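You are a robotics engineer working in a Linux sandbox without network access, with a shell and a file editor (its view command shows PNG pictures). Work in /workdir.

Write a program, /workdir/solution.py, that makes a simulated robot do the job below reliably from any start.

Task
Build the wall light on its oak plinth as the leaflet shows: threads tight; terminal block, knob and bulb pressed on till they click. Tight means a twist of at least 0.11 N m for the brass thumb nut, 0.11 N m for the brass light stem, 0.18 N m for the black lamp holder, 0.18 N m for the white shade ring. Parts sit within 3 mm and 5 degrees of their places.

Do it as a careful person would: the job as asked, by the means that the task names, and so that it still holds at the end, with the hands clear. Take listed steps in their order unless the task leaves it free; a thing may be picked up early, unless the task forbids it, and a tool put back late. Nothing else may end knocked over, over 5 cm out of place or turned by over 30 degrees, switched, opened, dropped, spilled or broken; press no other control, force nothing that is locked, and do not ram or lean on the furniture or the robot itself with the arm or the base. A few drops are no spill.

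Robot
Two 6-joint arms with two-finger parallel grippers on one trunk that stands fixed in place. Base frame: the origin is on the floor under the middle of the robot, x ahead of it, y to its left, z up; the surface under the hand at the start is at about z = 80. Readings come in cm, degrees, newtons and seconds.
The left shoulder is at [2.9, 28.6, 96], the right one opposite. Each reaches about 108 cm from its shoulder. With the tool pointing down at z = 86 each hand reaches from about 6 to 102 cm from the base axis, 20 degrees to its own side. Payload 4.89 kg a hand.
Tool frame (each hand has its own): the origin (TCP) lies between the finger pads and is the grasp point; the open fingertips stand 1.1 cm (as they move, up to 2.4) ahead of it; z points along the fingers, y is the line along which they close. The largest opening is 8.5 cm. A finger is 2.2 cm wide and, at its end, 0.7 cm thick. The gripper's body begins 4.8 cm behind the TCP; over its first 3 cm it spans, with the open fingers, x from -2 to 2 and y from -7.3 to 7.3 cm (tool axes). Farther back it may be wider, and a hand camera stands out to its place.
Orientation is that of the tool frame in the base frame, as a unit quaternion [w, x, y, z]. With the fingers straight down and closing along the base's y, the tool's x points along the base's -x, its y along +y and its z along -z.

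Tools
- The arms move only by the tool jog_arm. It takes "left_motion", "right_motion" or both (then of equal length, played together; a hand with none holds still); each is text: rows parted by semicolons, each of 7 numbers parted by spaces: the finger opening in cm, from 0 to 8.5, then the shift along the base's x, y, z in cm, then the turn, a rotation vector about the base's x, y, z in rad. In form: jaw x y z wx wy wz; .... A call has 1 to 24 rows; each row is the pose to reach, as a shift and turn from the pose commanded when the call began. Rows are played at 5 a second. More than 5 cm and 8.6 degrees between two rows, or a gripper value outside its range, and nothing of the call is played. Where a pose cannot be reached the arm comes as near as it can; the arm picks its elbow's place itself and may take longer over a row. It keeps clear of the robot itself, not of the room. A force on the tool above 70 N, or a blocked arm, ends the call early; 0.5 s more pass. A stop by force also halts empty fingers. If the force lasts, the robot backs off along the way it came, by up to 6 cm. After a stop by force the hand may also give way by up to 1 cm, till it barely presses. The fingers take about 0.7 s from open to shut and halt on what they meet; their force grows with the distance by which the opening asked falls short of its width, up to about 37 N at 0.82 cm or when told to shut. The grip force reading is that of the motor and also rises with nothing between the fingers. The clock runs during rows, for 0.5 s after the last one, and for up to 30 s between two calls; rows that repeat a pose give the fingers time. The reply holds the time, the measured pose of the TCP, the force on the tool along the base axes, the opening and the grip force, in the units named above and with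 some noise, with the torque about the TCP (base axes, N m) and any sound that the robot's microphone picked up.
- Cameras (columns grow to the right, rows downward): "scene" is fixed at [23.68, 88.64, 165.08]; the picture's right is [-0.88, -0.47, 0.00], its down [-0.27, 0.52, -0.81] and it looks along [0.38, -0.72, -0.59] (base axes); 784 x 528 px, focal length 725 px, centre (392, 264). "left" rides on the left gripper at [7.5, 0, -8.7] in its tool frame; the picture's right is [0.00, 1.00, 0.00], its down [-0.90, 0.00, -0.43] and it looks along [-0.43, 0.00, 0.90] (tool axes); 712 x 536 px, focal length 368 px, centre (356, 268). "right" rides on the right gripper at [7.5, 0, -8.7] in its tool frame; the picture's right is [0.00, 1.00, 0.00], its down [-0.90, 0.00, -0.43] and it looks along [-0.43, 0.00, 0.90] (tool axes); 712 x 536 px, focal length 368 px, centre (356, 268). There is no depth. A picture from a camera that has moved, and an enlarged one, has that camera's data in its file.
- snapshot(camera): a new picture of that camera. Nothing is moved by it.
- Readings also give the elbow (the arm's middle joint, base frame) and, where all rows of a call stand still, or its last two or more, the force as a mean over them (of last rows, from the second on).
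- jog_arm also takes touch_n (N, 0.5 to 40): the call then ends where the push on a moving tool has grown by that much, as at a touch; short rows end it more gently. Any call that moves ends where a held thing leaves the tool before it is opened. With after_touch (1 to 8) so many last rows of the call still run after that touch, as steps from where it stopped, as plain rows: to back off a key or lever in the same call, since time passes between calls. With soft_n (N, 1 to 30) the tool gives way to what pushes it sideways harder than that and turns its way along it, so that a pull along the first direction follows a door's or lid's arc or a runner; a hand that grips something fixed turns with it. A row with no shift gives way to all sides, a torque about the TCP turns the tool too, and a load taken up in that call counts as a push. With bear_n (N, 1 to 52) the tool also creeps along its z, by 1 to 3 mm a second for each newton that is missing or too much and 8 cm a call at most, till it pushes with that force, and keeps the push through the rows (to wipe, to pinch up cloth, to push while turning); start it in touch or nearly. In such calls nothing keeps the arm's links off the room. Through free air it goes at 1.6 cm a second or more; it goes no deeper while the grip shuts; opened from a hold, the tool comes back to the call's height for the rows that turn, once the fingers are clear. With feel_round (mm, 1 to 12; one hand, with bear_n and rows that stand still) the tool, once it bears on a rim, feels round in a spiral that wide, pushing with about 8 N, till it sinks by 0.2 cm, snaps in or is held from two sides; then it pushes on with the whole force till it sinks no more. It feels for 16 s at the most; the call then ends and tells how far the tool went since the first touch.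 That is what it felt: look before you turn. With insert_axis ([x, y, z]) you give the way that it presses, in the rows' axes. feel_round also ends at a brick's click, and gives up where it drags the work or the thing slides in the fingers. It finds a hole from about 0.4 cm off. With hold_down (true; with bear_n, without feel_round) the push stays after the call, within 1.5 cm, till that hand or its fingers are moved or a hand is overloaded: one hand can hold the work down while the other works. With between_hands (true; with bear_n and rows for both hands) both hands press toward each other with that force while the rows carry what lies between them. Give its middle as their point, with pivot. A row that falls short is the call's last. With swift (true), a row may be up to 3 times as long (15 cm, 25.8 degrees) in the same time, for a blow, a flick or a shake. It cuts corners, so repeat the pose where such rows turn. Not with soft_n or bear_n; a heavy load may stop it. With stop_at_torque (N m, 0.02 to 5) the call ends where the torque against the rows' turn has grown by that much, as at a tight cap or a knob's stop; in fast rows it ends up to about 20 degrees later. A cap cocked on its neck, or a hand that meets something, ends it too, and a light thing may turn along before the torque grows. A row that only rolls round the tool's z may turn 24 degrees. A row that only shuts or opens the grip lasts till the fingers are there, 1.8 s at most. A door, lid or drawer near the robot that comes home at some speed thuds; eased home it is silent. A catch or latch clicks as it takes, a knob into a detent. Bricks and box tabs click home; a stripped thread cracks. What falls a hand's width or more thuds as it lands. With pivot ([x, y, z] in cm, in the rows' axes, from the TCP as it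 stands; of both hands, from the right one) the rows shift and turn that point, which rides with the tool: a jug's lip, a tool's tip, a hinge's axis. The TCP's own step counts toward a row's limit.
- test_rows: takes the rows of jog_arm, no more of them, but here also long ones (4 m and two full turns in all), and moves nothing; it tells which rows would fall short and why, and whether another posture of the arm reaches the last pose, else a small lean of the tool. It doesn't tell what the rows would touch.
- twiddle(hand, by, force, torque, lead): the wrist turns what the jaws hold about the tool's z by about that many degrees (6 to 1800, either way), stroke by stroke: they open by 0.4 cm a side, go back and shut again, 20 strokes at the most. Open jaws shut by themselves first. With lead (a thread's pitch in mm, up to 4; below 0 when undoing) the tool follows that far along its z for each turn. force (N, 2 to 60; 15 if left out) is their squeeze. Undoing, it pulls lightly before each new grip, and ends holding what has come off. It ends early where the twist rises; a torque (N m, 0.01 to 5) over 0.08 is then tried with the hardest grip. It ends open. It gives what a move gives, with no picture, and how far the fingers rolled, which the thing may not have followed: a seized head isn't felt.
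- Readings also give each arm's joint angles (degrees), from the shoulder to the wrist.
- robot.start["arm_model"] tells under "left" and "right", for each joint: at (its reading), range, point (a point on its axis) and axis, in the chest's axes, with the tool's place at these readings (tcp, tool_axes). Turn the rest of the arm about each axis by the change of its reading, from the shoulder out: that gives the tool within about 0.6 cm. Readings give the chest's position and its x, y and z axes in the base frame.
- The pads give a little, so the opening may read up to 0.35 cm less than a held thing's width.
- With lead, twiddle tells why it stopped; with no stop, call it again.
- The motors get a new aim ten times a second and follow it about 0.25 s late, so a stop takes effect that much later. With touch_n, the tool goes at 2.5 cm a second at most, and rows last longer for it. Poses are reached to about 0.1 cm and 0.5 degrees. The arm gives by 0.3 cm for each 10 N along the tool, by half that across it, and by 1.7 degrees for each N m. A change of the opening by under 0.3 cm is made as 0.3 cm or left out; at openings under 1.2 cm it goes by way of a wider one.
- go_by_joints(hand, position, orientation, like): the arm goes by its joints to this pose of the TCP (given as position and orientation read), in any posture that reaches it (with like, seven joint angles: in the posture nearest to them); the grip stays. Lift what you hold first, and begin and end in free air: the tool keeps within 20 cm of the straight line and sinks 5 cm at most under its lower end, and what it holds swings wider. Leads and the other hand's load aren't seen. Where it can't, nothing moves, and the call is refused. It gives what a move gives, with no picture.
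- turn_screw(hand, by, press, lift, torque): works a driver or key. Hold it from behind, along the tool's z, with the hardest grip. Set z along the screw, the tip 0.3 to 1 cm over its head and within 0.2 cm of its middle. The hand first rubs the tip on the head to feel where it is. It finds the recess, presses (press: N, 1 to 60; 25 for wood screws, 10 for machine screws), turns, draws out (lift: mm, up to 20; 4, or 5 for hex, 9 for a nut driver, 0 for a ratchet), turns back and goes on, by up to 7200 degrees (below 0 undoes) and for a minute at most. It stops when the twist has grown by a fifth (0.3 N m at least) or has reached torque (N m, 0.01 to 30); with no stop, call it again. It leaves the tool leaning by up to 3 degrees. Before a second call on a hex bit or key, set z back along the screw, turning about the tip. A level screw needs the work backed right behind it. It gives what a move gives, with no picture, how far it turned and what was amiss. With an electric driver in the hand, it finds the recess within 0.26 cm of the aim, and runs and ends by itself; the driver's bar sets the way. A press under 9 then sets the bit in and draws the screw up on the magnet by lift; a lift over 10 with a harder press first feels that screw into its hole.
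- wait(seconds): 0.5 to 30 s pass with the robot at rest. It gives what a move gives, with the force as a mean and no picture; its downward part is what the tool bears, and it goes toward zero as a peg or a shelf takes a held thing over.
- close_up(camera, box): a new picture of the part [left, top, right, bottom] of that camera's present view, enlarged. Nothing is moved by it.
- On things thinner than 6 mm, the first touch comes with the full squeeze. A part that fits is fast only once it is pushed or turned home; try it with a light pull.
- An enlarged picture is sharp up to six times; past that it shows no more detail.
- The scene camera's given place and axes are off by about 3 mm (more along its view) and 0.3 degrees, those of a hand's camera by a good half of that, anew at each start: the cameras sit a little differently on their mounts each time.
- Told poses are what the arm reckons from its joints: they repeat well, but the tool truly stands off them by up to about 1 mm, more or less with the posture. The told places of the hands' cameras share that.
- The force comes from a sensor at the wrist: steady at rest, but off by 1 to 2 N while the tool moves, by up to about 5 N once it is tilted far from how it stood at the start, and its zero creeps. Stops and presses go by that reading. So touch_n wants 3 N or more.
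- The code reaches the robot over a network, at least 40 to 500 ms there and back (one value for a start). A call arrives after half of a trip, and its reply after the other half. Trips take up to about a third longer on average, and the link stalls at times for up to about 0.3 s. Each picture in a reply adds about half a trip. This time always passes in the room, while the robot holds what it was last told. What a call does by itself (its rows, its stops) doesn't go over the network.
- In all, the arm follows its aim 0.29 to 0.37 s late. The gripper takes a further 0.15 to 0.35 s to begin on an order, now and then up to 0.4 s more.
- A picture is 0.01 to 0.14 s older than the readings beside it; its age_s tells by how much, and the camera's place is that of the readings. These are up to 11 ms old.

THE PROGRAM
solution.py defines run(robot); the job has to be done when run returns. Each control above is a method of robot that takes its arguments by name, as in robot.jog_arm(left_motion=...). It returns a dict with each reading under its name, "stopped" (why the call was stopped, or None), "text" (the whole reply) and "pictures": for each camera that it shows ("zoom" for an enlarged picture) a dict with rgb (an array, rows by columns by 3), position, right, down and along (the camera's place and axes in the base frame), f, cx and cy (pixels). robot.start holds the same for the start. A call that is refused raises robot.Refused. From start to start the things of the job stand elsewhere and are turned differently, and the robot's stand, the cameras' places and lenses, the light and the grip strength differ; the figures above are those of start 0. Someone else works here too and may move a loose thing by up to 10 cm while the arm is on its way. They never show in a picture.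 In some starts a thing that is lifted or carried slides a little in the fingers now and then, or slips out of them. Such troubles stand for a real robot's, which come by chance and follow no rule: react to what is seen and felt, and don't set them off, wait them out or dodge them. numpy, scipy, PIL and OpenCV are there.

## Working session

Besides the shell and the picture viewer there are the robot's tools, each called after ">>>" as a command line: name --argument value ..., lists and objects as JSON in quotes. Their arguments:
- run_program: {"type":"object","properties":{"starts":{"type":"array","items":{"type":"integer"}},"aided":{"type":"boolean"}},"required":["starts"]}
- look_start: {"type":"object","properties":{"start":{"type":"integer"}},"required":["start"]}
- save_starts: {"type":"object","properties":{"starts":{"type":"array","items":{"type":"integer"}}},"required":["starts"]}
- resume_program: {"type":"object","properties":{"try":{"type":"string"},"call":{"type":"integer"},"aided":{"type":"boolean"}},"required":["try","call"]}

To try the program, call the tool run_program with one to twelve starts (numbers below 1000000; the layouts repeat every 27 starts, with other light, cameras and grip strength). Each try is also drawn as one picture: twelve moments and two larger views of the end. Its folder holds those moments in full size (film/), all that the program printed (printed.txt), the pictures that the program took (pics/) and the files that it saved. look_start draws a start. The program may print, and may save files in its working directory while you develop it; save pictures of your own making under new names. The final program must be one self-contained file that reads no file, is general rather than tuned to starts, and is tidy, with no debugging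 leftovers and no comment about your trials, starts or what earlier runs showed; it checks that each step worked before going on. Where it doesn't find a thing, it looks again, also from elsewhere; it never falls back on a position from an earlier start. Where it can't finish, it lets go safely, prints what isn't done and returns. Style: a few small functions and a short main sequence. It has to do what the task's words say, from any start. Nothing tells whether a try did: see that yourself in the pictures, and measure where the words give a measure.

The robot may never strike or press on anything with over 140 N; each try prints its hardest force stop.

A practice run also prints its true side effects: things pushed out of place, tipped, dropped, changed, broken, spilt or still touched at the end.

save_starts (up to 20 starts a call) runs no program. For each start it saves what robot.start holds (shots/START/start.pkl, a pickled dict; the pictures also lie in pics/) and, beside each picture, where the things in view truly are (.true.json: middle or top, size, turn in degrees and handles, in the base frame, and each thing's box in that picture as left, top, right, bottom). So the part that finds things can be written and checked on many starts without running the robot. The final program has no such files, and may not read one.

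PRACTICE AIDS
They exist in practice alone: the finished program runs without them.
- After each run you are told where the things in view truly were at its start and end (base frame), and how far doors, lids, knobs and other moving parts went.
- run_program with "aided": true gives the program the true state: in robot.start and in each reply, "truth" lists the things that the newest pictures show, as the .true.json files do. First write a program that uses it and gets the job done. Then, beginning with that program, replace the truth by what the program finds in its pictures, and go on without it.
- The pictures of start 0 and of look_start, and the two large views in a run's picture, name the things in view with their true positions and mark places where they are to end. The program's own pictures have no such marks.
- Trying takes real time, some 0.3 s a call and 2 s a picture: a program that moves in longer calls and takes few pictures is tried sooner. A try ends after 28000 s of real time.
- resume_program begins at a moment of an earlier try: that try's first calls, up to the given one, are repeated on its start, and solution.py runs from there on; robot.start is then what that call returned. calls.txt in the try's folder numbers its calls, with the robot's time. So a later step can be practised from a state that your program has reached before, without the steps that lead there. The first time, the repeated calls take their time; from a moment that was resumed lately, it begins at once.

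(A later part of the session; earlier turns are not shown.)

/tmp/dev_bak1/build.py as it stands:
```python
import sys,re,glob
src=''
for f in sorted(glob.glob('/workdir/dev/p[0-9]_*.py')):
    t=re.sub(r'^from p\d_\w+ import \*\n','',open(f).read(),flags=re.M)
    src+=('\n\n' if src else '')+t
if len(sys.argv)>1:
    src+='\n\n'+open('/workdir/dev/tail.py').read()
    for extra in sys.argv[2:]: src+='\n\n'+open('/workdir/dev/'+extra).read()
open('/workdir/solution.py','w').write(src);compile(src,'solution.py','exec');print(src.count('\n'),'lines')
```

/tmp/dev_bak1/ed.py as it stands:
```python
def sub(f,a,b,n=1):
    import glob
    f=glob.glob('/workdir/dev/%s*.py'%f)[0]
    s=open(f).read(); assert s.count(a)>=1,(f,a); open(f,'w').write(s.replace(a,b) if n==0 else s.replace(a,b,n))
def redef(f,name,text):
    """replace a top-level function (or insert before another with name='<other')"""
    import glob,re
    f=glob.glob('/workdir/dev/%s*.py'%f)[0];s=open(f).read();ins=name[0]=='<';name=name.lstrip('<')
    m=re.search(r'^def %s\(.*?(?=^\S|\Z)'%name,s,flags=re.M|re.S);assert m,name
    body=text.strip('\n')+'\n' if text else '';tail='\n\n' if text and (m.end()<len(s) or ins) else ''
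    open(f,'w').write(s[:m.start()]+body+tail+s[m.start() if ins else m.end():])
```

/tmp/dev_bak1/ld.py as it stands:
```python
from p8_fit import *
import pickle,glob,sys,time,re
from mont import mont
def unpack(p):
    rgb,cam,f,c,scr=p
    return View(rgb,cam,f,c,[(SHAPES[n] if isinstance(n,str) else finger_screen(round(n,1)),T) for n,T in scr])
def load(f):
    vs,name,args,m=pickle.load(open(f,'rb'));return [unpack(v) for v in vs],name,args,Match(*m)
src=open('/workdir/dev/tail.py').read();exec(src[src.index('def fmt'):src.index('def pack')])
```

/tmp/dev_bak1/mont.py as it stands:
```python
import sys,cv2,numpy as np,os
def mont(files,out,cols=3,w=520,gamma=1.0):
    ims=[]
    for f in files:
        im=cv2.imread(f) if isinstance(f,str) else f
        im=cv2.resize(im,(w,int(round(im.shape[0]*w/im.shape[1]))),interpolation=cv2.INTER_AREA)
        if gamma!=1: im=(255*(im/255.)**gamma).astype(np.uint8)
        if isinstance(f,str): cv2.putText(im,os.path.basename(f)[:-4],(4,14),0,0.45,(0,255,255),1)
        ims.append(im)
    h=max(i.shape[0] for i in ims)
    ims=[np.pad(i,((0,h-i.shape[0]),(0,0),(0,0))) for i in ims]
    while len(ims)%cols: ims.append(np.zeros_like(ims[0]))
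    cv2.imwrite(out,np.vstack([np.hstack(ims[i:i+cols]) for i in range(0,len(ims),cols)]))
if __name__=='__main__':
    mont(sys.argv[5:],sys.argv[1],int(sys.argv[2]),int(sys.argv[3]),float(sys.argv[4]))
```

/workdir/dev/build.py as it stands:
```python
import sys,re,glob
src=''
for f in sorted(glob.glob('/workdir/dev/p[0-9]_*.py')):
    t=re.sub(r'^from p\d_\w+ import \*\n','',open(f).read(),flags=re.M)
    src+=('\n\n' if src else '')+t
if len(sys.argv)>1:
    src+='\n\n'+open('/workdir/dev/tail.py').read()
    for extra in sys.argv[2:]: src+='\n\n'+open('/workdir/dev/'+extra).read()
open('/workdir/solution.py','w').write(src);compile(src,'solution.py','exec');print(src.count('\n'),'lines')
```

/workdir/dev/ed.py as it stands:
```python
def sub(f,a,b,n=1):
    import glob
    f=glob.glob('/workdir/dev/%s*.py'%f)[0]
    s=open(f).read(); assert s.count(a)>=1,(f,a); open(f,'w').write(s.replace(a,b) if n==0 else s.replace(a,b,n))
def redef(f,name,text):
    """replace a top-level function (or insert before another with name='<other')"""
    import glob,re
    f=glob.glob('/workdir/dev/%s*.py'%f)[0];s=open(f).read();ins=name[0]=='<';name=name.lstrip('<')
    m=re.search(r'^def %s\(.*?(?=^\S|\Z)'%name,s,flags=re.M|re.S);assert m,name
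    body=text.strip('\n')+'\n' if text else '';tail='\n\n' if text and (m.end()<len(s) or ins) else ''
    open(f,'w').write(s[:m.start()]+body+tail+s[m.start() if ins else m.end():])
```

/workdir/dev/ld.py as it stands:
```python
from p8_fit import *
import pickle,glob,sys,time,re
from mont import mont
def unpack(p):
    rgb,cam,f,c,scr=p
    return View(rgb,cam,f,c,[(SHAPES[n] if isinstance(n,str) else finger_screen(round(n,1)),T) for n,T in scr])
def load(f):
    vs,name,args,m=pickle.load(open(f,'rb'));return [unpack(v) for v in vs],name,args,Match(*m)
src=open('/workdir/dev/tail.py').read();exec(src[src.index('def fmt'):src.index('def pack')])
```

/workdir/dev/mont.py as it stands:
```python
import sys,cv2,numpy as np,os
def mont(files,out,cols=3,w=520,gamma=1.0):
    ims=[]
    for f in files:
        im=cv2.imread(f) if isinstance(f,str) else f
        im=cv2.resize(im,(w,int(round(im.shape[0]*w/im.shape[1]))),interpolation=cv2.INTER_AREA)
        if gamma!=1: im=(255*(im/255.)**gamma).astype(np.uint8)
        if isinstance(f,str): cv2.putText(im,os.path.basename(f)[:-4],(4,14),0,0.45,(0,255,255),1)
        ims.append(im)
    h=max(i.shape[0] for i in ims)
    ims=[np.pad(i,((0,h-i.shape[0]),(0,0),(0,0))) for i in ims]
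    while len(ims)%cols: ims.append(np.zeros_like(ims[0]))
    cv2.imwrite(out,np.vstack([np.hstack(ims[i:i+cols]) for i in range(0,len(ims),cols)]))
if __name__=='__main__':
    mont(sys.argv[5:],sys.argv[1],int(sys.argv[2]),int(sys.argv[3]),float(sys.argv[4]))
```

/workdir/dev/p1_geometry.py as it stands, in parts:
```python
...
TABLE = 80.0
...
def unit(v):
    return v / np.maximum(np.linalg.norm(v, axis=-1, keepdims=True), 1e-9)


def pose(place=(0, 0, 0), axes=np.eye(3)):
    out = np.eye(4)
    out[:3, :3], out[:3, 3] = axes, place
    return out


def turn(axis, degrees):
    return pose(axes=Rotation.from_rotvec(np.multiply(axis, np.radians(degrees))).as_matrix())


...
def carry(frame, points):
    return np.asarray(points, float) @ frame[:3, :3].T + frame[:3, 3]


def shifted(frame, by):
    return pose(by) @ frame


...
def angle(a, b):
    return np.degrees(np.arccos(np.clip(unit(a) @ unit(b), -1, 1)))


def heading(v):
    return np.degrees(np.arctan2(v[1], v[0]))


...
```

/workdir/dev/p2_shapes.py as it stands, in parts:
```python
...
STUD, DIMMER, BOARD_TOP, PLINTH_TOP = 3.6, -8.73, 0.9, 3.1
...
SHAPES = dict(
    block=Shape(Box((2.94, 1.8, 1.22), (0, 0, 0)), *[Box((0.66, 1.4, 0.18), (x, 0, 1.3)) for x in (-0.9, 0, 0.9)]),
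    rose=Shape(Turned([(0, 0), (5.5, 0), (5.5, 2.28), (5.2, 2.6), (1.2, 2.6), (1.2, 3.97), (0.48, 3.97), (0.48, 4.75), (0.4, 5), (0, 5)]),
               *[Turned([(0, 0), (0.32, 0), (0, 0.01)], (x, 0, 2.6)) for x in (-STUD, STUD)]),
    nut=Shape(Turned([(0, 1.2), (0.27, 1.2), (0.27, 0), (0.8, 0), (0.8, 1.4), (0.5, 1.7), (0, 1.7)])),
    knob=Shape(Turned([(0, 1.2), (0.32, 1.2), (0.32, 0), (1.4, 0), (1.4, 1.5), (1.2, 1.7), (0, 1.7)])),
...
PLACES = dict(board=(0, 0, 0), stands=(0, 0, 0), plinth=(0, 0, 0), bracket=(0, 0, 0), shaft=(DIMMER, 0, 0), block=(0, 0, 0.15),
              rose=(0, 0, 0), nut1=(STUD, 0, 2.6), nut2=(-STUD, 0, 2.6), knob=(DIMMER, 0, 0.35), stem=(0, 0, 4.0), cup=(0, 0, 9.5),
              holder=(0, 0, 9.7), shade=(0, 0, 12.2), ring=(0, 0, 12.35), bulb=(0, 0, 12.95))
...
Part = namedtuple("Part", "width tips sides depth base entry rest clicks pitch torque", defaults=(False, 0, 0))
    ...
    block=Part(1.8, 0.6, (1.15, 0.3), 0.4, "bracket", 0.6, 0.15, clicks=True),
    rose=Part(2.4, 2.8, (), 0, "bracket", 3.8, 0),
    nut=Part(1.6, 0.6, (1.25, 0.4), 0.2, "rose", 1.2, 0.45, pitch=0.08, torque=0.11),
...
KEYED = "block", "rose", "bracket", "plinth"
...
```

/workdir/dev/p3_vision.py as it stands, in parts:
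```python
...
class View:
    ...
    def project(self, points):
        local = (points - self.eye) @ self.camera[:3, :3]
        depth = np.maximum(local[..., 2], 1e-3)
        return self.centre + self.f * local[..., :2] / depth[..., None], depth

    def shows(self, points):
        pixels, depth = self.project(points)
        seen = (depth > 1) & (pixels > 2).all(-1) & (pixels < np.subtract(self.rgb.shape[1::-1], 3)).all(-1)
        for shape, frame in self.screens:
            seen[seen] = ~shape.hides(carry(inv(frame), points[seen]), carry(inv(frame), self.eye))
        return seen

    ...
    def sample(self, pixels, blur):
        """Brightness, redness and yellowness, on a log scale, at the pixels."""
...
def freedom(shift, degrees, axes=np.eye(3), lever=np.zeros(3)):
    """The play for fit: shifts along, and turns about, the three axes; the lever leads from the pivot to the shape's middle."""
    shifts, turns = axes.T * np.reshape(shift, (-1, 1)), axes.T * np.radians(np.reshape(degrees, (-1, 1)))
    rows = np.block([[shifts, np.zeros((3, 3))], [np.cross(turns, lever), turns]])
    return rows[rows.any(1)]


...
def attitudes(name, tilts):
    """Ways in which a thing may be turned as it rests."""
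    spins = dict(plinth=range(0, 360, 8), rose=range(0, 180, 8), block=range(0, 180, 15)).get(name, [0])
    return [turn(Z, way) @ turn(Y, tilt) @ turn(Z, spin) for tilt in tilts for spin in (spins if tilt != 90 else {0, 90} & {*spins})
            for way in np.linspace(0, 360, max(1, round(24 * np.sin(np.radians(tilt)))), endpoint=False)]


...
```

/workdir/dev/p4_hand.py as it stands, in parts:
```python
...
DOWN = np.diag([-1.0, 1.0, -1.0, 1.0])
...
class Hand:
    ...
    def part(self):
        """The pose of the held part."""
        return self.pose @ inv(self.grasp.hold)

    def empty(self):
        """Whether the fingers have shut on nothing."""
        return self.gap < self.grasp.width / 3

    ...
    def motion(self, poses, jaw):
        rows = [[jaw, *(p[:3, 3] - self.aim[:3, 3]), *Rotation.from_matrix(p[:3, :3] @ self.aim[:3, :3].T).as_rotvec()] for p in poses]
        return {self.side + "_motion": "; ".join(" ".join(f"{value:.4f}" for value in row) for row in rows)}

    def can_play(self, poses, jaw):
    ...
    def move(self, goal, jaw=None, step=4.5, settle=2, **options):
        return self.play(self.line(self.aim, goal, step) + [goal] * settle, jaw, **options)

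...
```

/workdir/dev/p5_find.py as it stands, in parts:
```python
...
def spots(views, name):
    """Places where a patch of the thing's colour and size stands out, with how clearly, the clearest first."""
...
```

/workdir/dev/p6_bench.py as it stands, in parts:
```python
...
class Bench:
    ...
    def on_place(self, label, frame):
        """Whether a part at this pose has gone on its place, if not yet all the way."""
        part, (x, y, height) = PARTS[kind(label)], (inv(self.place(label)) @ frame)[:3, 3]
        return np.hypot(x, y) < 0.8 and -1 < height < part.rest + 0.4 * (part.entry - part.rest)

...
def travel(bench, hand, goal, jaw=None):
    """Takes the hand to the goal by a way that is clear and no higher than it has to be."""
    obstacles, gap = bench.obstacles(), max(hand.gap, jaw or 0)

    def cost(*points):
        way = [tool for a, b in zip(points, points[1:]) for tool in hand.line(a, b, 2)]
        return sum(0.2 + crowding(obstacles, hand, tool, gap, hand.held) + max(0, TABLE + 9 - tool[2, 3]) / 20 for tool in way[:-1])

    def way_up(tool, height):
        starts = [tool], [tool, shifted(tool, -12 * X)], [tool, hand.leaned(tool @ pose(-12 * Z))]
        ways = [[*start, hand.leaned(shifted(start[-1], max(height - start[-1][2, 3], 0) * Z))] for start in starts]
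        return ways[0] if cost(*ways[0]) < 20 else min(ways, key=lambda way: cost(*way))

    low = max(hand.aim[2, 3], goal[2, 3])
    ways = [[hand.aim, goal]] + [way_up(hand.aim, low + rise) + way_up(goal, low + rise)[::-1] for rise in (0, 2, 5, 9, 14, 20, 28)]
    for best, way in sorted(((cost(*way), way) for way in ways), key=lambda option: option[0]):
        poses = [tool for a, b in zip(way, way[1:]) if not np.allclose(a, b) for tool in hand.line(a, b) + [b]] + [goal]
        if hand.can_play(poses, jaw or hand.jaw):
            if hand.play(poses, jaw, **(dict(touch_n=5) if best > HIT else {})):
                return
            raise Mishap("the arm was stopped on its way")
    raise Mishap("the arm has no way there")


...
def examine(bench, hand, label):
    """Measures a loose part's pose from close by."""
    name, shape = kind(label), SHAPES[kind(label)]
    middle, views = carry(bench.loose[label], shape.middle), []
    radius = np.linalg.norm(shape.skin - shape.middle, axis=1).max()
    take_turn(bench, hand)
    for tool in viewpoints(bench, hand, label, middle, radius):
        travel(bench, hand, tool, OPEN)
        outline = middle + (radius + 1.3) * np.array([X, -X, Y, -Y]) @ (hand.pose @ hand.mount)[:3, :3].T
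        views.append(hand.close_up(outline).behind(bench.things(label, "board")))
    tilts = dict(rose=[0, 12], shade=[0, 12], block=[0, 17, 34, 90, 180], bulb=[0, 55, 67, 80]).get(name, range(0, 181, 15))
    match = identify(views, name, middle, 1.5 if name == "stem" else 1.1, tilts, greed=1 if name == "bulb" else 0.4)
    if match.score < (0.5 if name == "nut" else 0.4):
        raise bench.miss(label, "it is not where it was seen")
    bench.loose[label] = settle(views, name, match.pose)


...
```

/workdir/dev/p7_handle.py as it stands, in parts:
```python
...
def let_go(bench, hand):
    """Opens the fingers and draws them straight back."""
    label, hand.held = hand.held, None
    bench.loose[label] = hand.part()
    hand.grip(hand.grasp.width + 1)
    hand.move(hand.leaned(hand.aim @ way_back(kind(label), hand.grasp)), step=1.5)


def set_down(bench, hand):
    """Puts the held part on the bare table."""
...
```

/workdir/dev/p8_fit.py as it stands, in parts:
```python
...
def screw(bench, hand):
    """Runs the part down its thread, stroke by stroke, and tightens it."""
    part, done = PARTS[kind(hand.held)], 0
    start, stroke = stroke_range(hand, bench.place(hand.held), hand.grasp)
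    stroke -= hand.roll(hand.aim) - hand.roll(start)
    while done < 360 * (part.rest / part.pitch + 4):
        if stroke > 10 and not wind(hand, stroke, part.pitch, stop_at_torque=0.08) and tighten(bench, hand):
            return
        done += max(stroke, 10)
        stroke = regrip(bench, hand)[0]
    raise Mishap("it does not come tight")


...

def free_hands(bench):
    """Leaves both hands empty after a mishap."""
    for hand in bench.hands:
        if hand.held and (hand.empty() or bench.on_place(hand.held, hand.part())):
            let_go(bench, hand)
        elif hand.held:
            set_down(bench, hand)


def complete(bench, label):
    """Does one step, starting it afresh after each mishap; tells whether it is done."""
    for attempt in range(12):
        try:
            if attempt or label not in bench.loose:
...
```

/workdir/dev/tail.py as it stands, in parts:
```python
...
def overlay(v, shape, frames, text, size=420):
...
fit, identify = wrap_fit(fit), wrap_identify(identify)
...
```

```bash
cd /workdir/dev; cat > /tmp/e5.py <<'EOF'
from ed import *
sub('p4_','''        rows = [[jaw, *(p[:3, 3] - self.aim[:3, 3]), *Rotation.from_matrix(p[:3, :3] @ self.aim[:3, :3].T).as_rotvec()] for p in poses]
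        return {self.side + "_motion": "; ".join(" ".join(f"{value:.4f}" for value in row) for row in rows)}
''','''        """The poses as rows, with turns that run on past a half turn."""
        rows, last = [], np.zeros(3)
        for tool in poses:
            spin = Rotation.from_matrix(tool[:3, :3] @ self.aim[:3, :3].T).as_rotvec()
            last = spin - 2 * np.pi * unit(spin) * (np.linalg.norm(spin - last) > np.pi)
            rows.append(" ".join(f"{value:.4f}" for value in (jaw, *(tool[:3, 3] - self.aim[:3, 3]), *last)))
        return {self.side + "_motion": "; ".join(rows)}
''')
sub('p6_','''    low = max(hand.aim[2, 3], goal[2, 3])
    ways = [[hand.aim, goal]] + [way_up(hand.aim, low + rise) + way_up(goal, low + rise)[::-1] for rise in (0, 2, 5, 9, 14, 20, 28)]
''','''    ways = [[hand.aim, goal]]
    for rise in 0, 2, 5, 9, 14, 20, 28:
        height = max(hand.aim[2, 3], goal[2, 3]) + rise
        out, back = way_up(hand.aim, height), way_up(goal, height)[::-1]
        ways += [out + back] + [out + [pose((55, 20 * hand.sign, height)) @ DOWN] + back] * (rise in (9, 20))
''')
sub('p8_','stop_at_torque=0.08','stop_at_torque=0.75 * part.torque')
sub('p2_','rose=Part(2.4, 2.8, (), 0, "bracket", 3.8, 0)','rose=Part(2.4, 2.8, (), 0, "bracket", 1.5, 0)')
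sub('p3_','dict(plinth=range(0, 360, 8), rose=range(0, 180, 8), block=range(0, 180, 15))','dict(plinth=range(0, 360, 8), block=range(0, 180, 15))')
redef('p3_','settle','''
def line_up_holes(views, frame):
    """The rose's pose, turned so that its two holes lie on small dark spots."""
    frames = [frame @ turn(Z, spin) for spin in range(180)]
    holes, darkness = np.array([carry(option, [PLACES["nut1"], PLACES["nut2"]]) for option in frames]), 0
    for view in views:
        pixels, depth = view.project(holes)
        size = 0.32 * view.f / depth.mean()
        darkness += (view.sample(pixels, 1.5 * size) - view.sample(pixels, 0.4 * size))[..., 0] * view.shows(holes)
    return frames[np.clip(darkness, -0.3, 0.6).sum(1).argmax()]


def settle(views, name, match):
    """Refines the pose of a part that stands upright on the table or the board; others just get their spin tidied."""
    shape, frame = SHAPES[name], line_up_holes(views, match.pose) if name == "rose" else match.pose
    level = pose(carry(frame, shape.middle)) @ turn(Z, heading(frame[:3, 0])) @ pose(-shape.middle)
    cap_hidden = name == "bulb" and level[2, 3] > TABLE - 0.4
    if angle(frame[:3, 2], Z) < 5 or cap_hidden:
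        drop = min((floor - level[2, 3] for floor in (TABLE, TABLE + BOARD_TOP)), key=abs)
        rests = abs(drop) < 0.3
        upright = fit(views, shape, shifted(level, rests * drop * Z), freedom((0.2, 0.2, 0.02 if rests else 0.2), (0, 0, 3 * (name in KEYED))), 0.25)
        if upright.score > 0.8 * match.score or cap_hidden:
            return upright.pose
    return frame if name in KEYED else frame @ turn(Z, heading(frame[2]))
''')
sub('p6_','settle(views, name, match.pose)','settle(views, name, match)')
redef('p8_','free_hands','''
def free_hands(bench):
    """Leaves both hands empty after a mishap."""
    for hand in bench.hands:
        if hand.held and not hand.empty() and not bench.on_place(hand.held, hand.part()):
            try:
                set_down(bench, hand)
            except Mishap:
                if hand.held and not hand.empty():
                    hand.move(shifted(hand.aim, (TABLE - hand.aim[2, 3]) * Z), step=0.5, settle=0, touch_n=3)
        if hand.held:
            let_go(bench, hand)
''')
EOF
PYTHONPATH=.:$PYTHONPATH python3 /tmp/e5.py
cat > t_rose.py <<'EOF'
from ld import *
for f in sorted(glob.glob('/workdir/runs/01[569]_*/ov/*identify_rose.pkl'))[int(sys.argv[1])::2]:
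    vs,name,(a,k),m=load(f)
    if m.score<.3: continue
    t=time.time();m2=identify(vs,'rose',*a,**k);T=settle(vs,'rose',m2)
    d=(heading(T[:3,0])-heading(m.pose[:3,0])+90)%180-90
    print(f.split('/')[3][:12],f.split('/')[-1][:8],'%.1fs %.2f->%.2f dyaw %.1f'%(time.time()-t,m.score,m2.score,d),(T[:3,3]-m.pose[:3,3]).round(2),'tilt %.1f'%angle(T[:3,2],Z))
EOF
export OMP_NUM_THREADS=1; (python3 t_rose.py 0 > /tmp/c0.txt 2>&1 &  python3 t_rose.py 1 > /tmp/c1.txt 2>&1; wait); cat /tmp/c0.txt /tmp/c1.txt | sort
```

```text
015_start137 008_0053 1.0s 0.62->0.60 dyaw -0.1 [-0.    0.    0.03] tilt 0.0
015_start141 008_0053 1.0s 0.57->0.57 dyaw 0.0 [-0.01  0.   -0.01] tilt 0.0
015_start143 003_0041 1.0s 0.59->0.57 dyaw -4.4 [-0.01 -0.   -0.  ] tilt 0.0
015_start144 011_0057 1.0s 0.55->0.54 dyaw -3.3 [-0.02 -0.    0.05] tilt 0.0
015_start147 003_0041 1.0s 0.53->0.53 dyaw 0.1 [-0.01 -0.    0.02] tilt 0.0
015_start149 003_0041 1.0s 0.59->0.57 dyaw -4.4 [-0.01  0.01  0.  ] tilt 0.0
015_start152 009_0057 0.9s 0.63->0.60 dyaw -0.1 [ 0.01 -0.   -0.01] tilt 0.0
015_start153 007_0049 1.0s 0.31->0.31 dyaw 0.0 [-0.03 -0.    0.02] tilt 0.0
015_start154 003_0041 0.9s 0.47->0.47 dyaw -3.2 [-0.02 -0.01  0.07] tilt 0.0
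015_start155 004_0045 0.9s 0.54->0.54 dyaw -1.2 [-0.01  0.    0.04] tilt 0.0
015_start157 010_0061 0.9s 0.59->0.57 dyaw -3.7 [-0.01  0.    0.02] tilt 0.0
016_start164 008_0061 1.0s 0.52->0.51 dyaw -5.2 [-0.   -0.01  0.04] tilt 0.0
016_start171 010_0068 0.9s 0.52->0.52 dyaw -3.8 [ 0.01 -0.01  0.06] tilt 0.0
016_start176 010_0068 1.0s 0.60->0.57 dyaw -4.2 [0.   0.   0.01] tilt 0.0
016_start176 014_0083 0.9s 0.59->0.58 dyaw -4.3 [-0.   -0.    0.02] tilt 0.0
016_start181 012_0074 1.0s 0.61->0.58 dyaw -4.6 [-0.01  0.    0.03] tilt 0.0
016_start181 016_0089 0.9s 0.53->0.53 dyaw 0.6 [-0.   -0.01  0.03] tilt 0.0
019_start189 009_0086 0.9s 0.57->0.56 dyaw -5.2 [-0.01 -0.   -0.  ] tilt 0.0
019_start189 013_0106 1.0s 0.56->0.55 dyaw -3.7 [-0.    0.01 -0.  ] tilt 0.0
019_start191 008_0087 0.9s 0.57->0.57 dyaw -4.3 [0.02 0.   0.04] tilt 0.0
019_start191 010_0108 1.0s 0.56->0.55 dyaw 68.0 [-0. -0.  0.] tilt 4.2
019_start191 016_0131 1.0s 0.57->0.56 dyaw -0.0 [-0. -0.  0.] tilt 0.0
019_start191 018_0137 0.9s 0.59->0.56 dyaw -0.1 [-0.   -0.01  0.01] tilt 0.0
019_start191 020_0143 0.9s 0.56->0.56 dyaw 34.7 [ 0.   -0.01 -0.  ] tilt 0.0
019_start191 026_0166 1.0s 0.59->0.56 dyaw -0.1 [ 0.   -0.01 -0.  ] tilt 0.0
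019_start191 028_0172 1.0s 0.59->0.56 dyaw -0.1 [ 0.   -0.01 -0.  ] tilt 0.0
019_start191 030_0178 1.0s 0.59->0.56 dyaw -0.1 [ 0.   -0.01  0.  ] tilt 0.0
019_start197 009_0086 1.0s 0.58->0.57 dyaw -4.6 [-0.01  0.   -0.03] tilt 0.0
019_start197 013_0106 0.9s 0.53->0.52 dyaw -0.2 [ 0.   -0.    0.02] tilt 0.0
019_start198 009_0086 0.9s 0.58->0.56 dyaw -4.7 [-0.01 -0.    0.  ] tilt 0.0
019_start203 009_0087 1.0s 0.51->0.50 dyaw -4.7 [-0.  0.  0.] tilt 0.5
019_start203 011_0105 0.9s 0.49->0.48 dyaw -3.1 [-0.  0. -0.] tilt 0.2
019_start203 015_0125 0.9s 0.67->0.65 dyaw -4.5 [-0.  0. -0.] tilt 0.0
019_start206 009_0086 1.0s 0.59->0.58 dyaw -3.9 [0.   0.   0.01] tilt 0.2
019_start209 008_0086 1.0s 0.61->0.60 dyaw -4.2 [-0.01  0.    0.04] tilt 0.0
019_start211 009_0086 1.1s 0.62->0.60 dyaw -3.1 [-0.01  0.    0.03] tilt 0.0
```

```bash
cd /workdir/dev; cat > /tmp/q.py <<'EOF'
from ld import *
ims=[]
for s,tr in ((198,-8),(211,-14),(191,84),(189,-90),(209,-90),(197,127)):
    f=sorted(glob.glob('/workdir/runs/019_start%d/ov/*identify_rose.pkl'%s))[0]
    vs,name,(a,k),m=load(f);m2=identify(vs,'rose',*a,**k);L=line_up_holes(vs,m2.pose);T=settle(vs,'rose',m2)
    old=load(sorted(glob.glob('/workdir/runs/019_start%d/ov/*settle_rose.pkl'%s))[0])[3].pose
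    print(s,tr%180,['%.1f'%(heading(x[:3,0])%180) for x in (m.pose,old,L,T)])
    ims.append(overlay(vs[0],SHAPES['rose'],[m.pose,T],str(s),500))
cv2.imwrite('/tmp/m.png',np.vstack([np.hstack(ims[:3]),np.hstack(ims[3:])]))
EOF
PYTHONPATH=.:$PYTHONPATH python3 /tmp/q.py
```

```text
198 172 ['171.9', '171.9', '167.6', '167.2']
211 166 ['166.2', '166.2', '162.5', '163.0']
191 84 ['83.7', '83.7', '80.5', '79.4']
189 90 ['90.3', '90.3', '86.1', '85.1']
209 90 ['90.1', '90.1', '85.9', '85.9']
197 127 ['127.5', '127.4', '123.3', '122.8']
```

```bash
cd /workdir/dev; python3 - <<'EOF'
from ed import *
sub('p3_','frames[np.clip(darkness, -0.3, 0.6).sum(1).argmax()]','frames[np.tanh(darkness).sum(1).argmax()]')
EOF
PYTHONPATH=.:$PYTHONPATH python3 /tmp/q.py; export OMP_NUM_THREADS=1; (python3 t_rose.py 0 > /tmp/c0.txt 2>&1 &  python3 t_rose.py 1 > /tmp/c1.txt 2>&1; wait); cat /tmp/c0.txt /tmp/c1.txt | sort | awk '{printf "%s ",$6} END {print ""}'; grep -h 153 /tmp/c0.txt /tmp/c1.txt; python3 mont.py /tmp/m.png 1 840 1 ../runs/015_start153/ov/007*rose.jpg
```

```text
198 172 ['171.9', '171.9', '171.6', '171.9']
211 166 ['166.2', '166.2', '166.5', '166.2']
191 84 ['83.7', '83.7', '83.5', '83.7']
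189 90 ['90.3', '90.3', '90.1', '90.2']
209 90 ['90.1', '90.1', '89.9', '90.1']
197 127 ['127.5', '127.4', '127.3', '127.4']
0.0 0.0 0.0 0.1 1.0 0.1 -0.0 0.1 0.0 -0.1 0.0 -1.6 0.1 -0.0 0.0 -0.0 0.6 -0.1 0.2 0.0 72.0 -0.0 -0.0 34.7 -0.1 -0.0 -0.0 -0.0 1.0 0.0 -0.7 0.9 -0.0 0.1 -0.0 -0.0 
015_start153 007_0049 1.0s 0.31->0.31 dyaw 0.1 [-0.03 -0.    0.02] tilt 0.0
```

View /tmp/m.png

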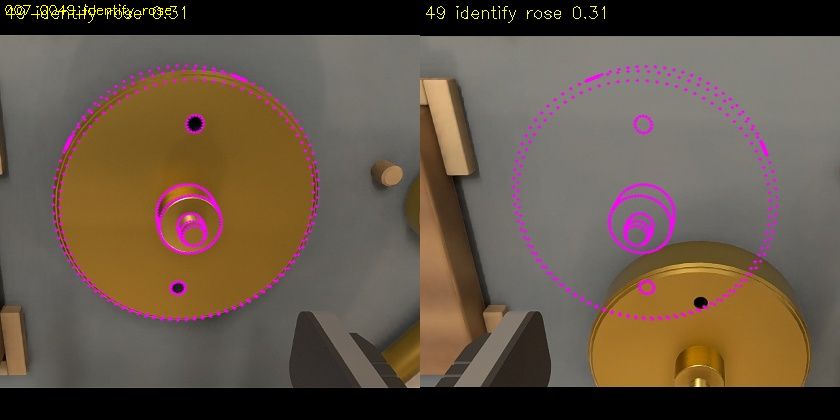

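```bash
cd /workdir; python3 dev/build.py dev
```

```text
1443 lines
```

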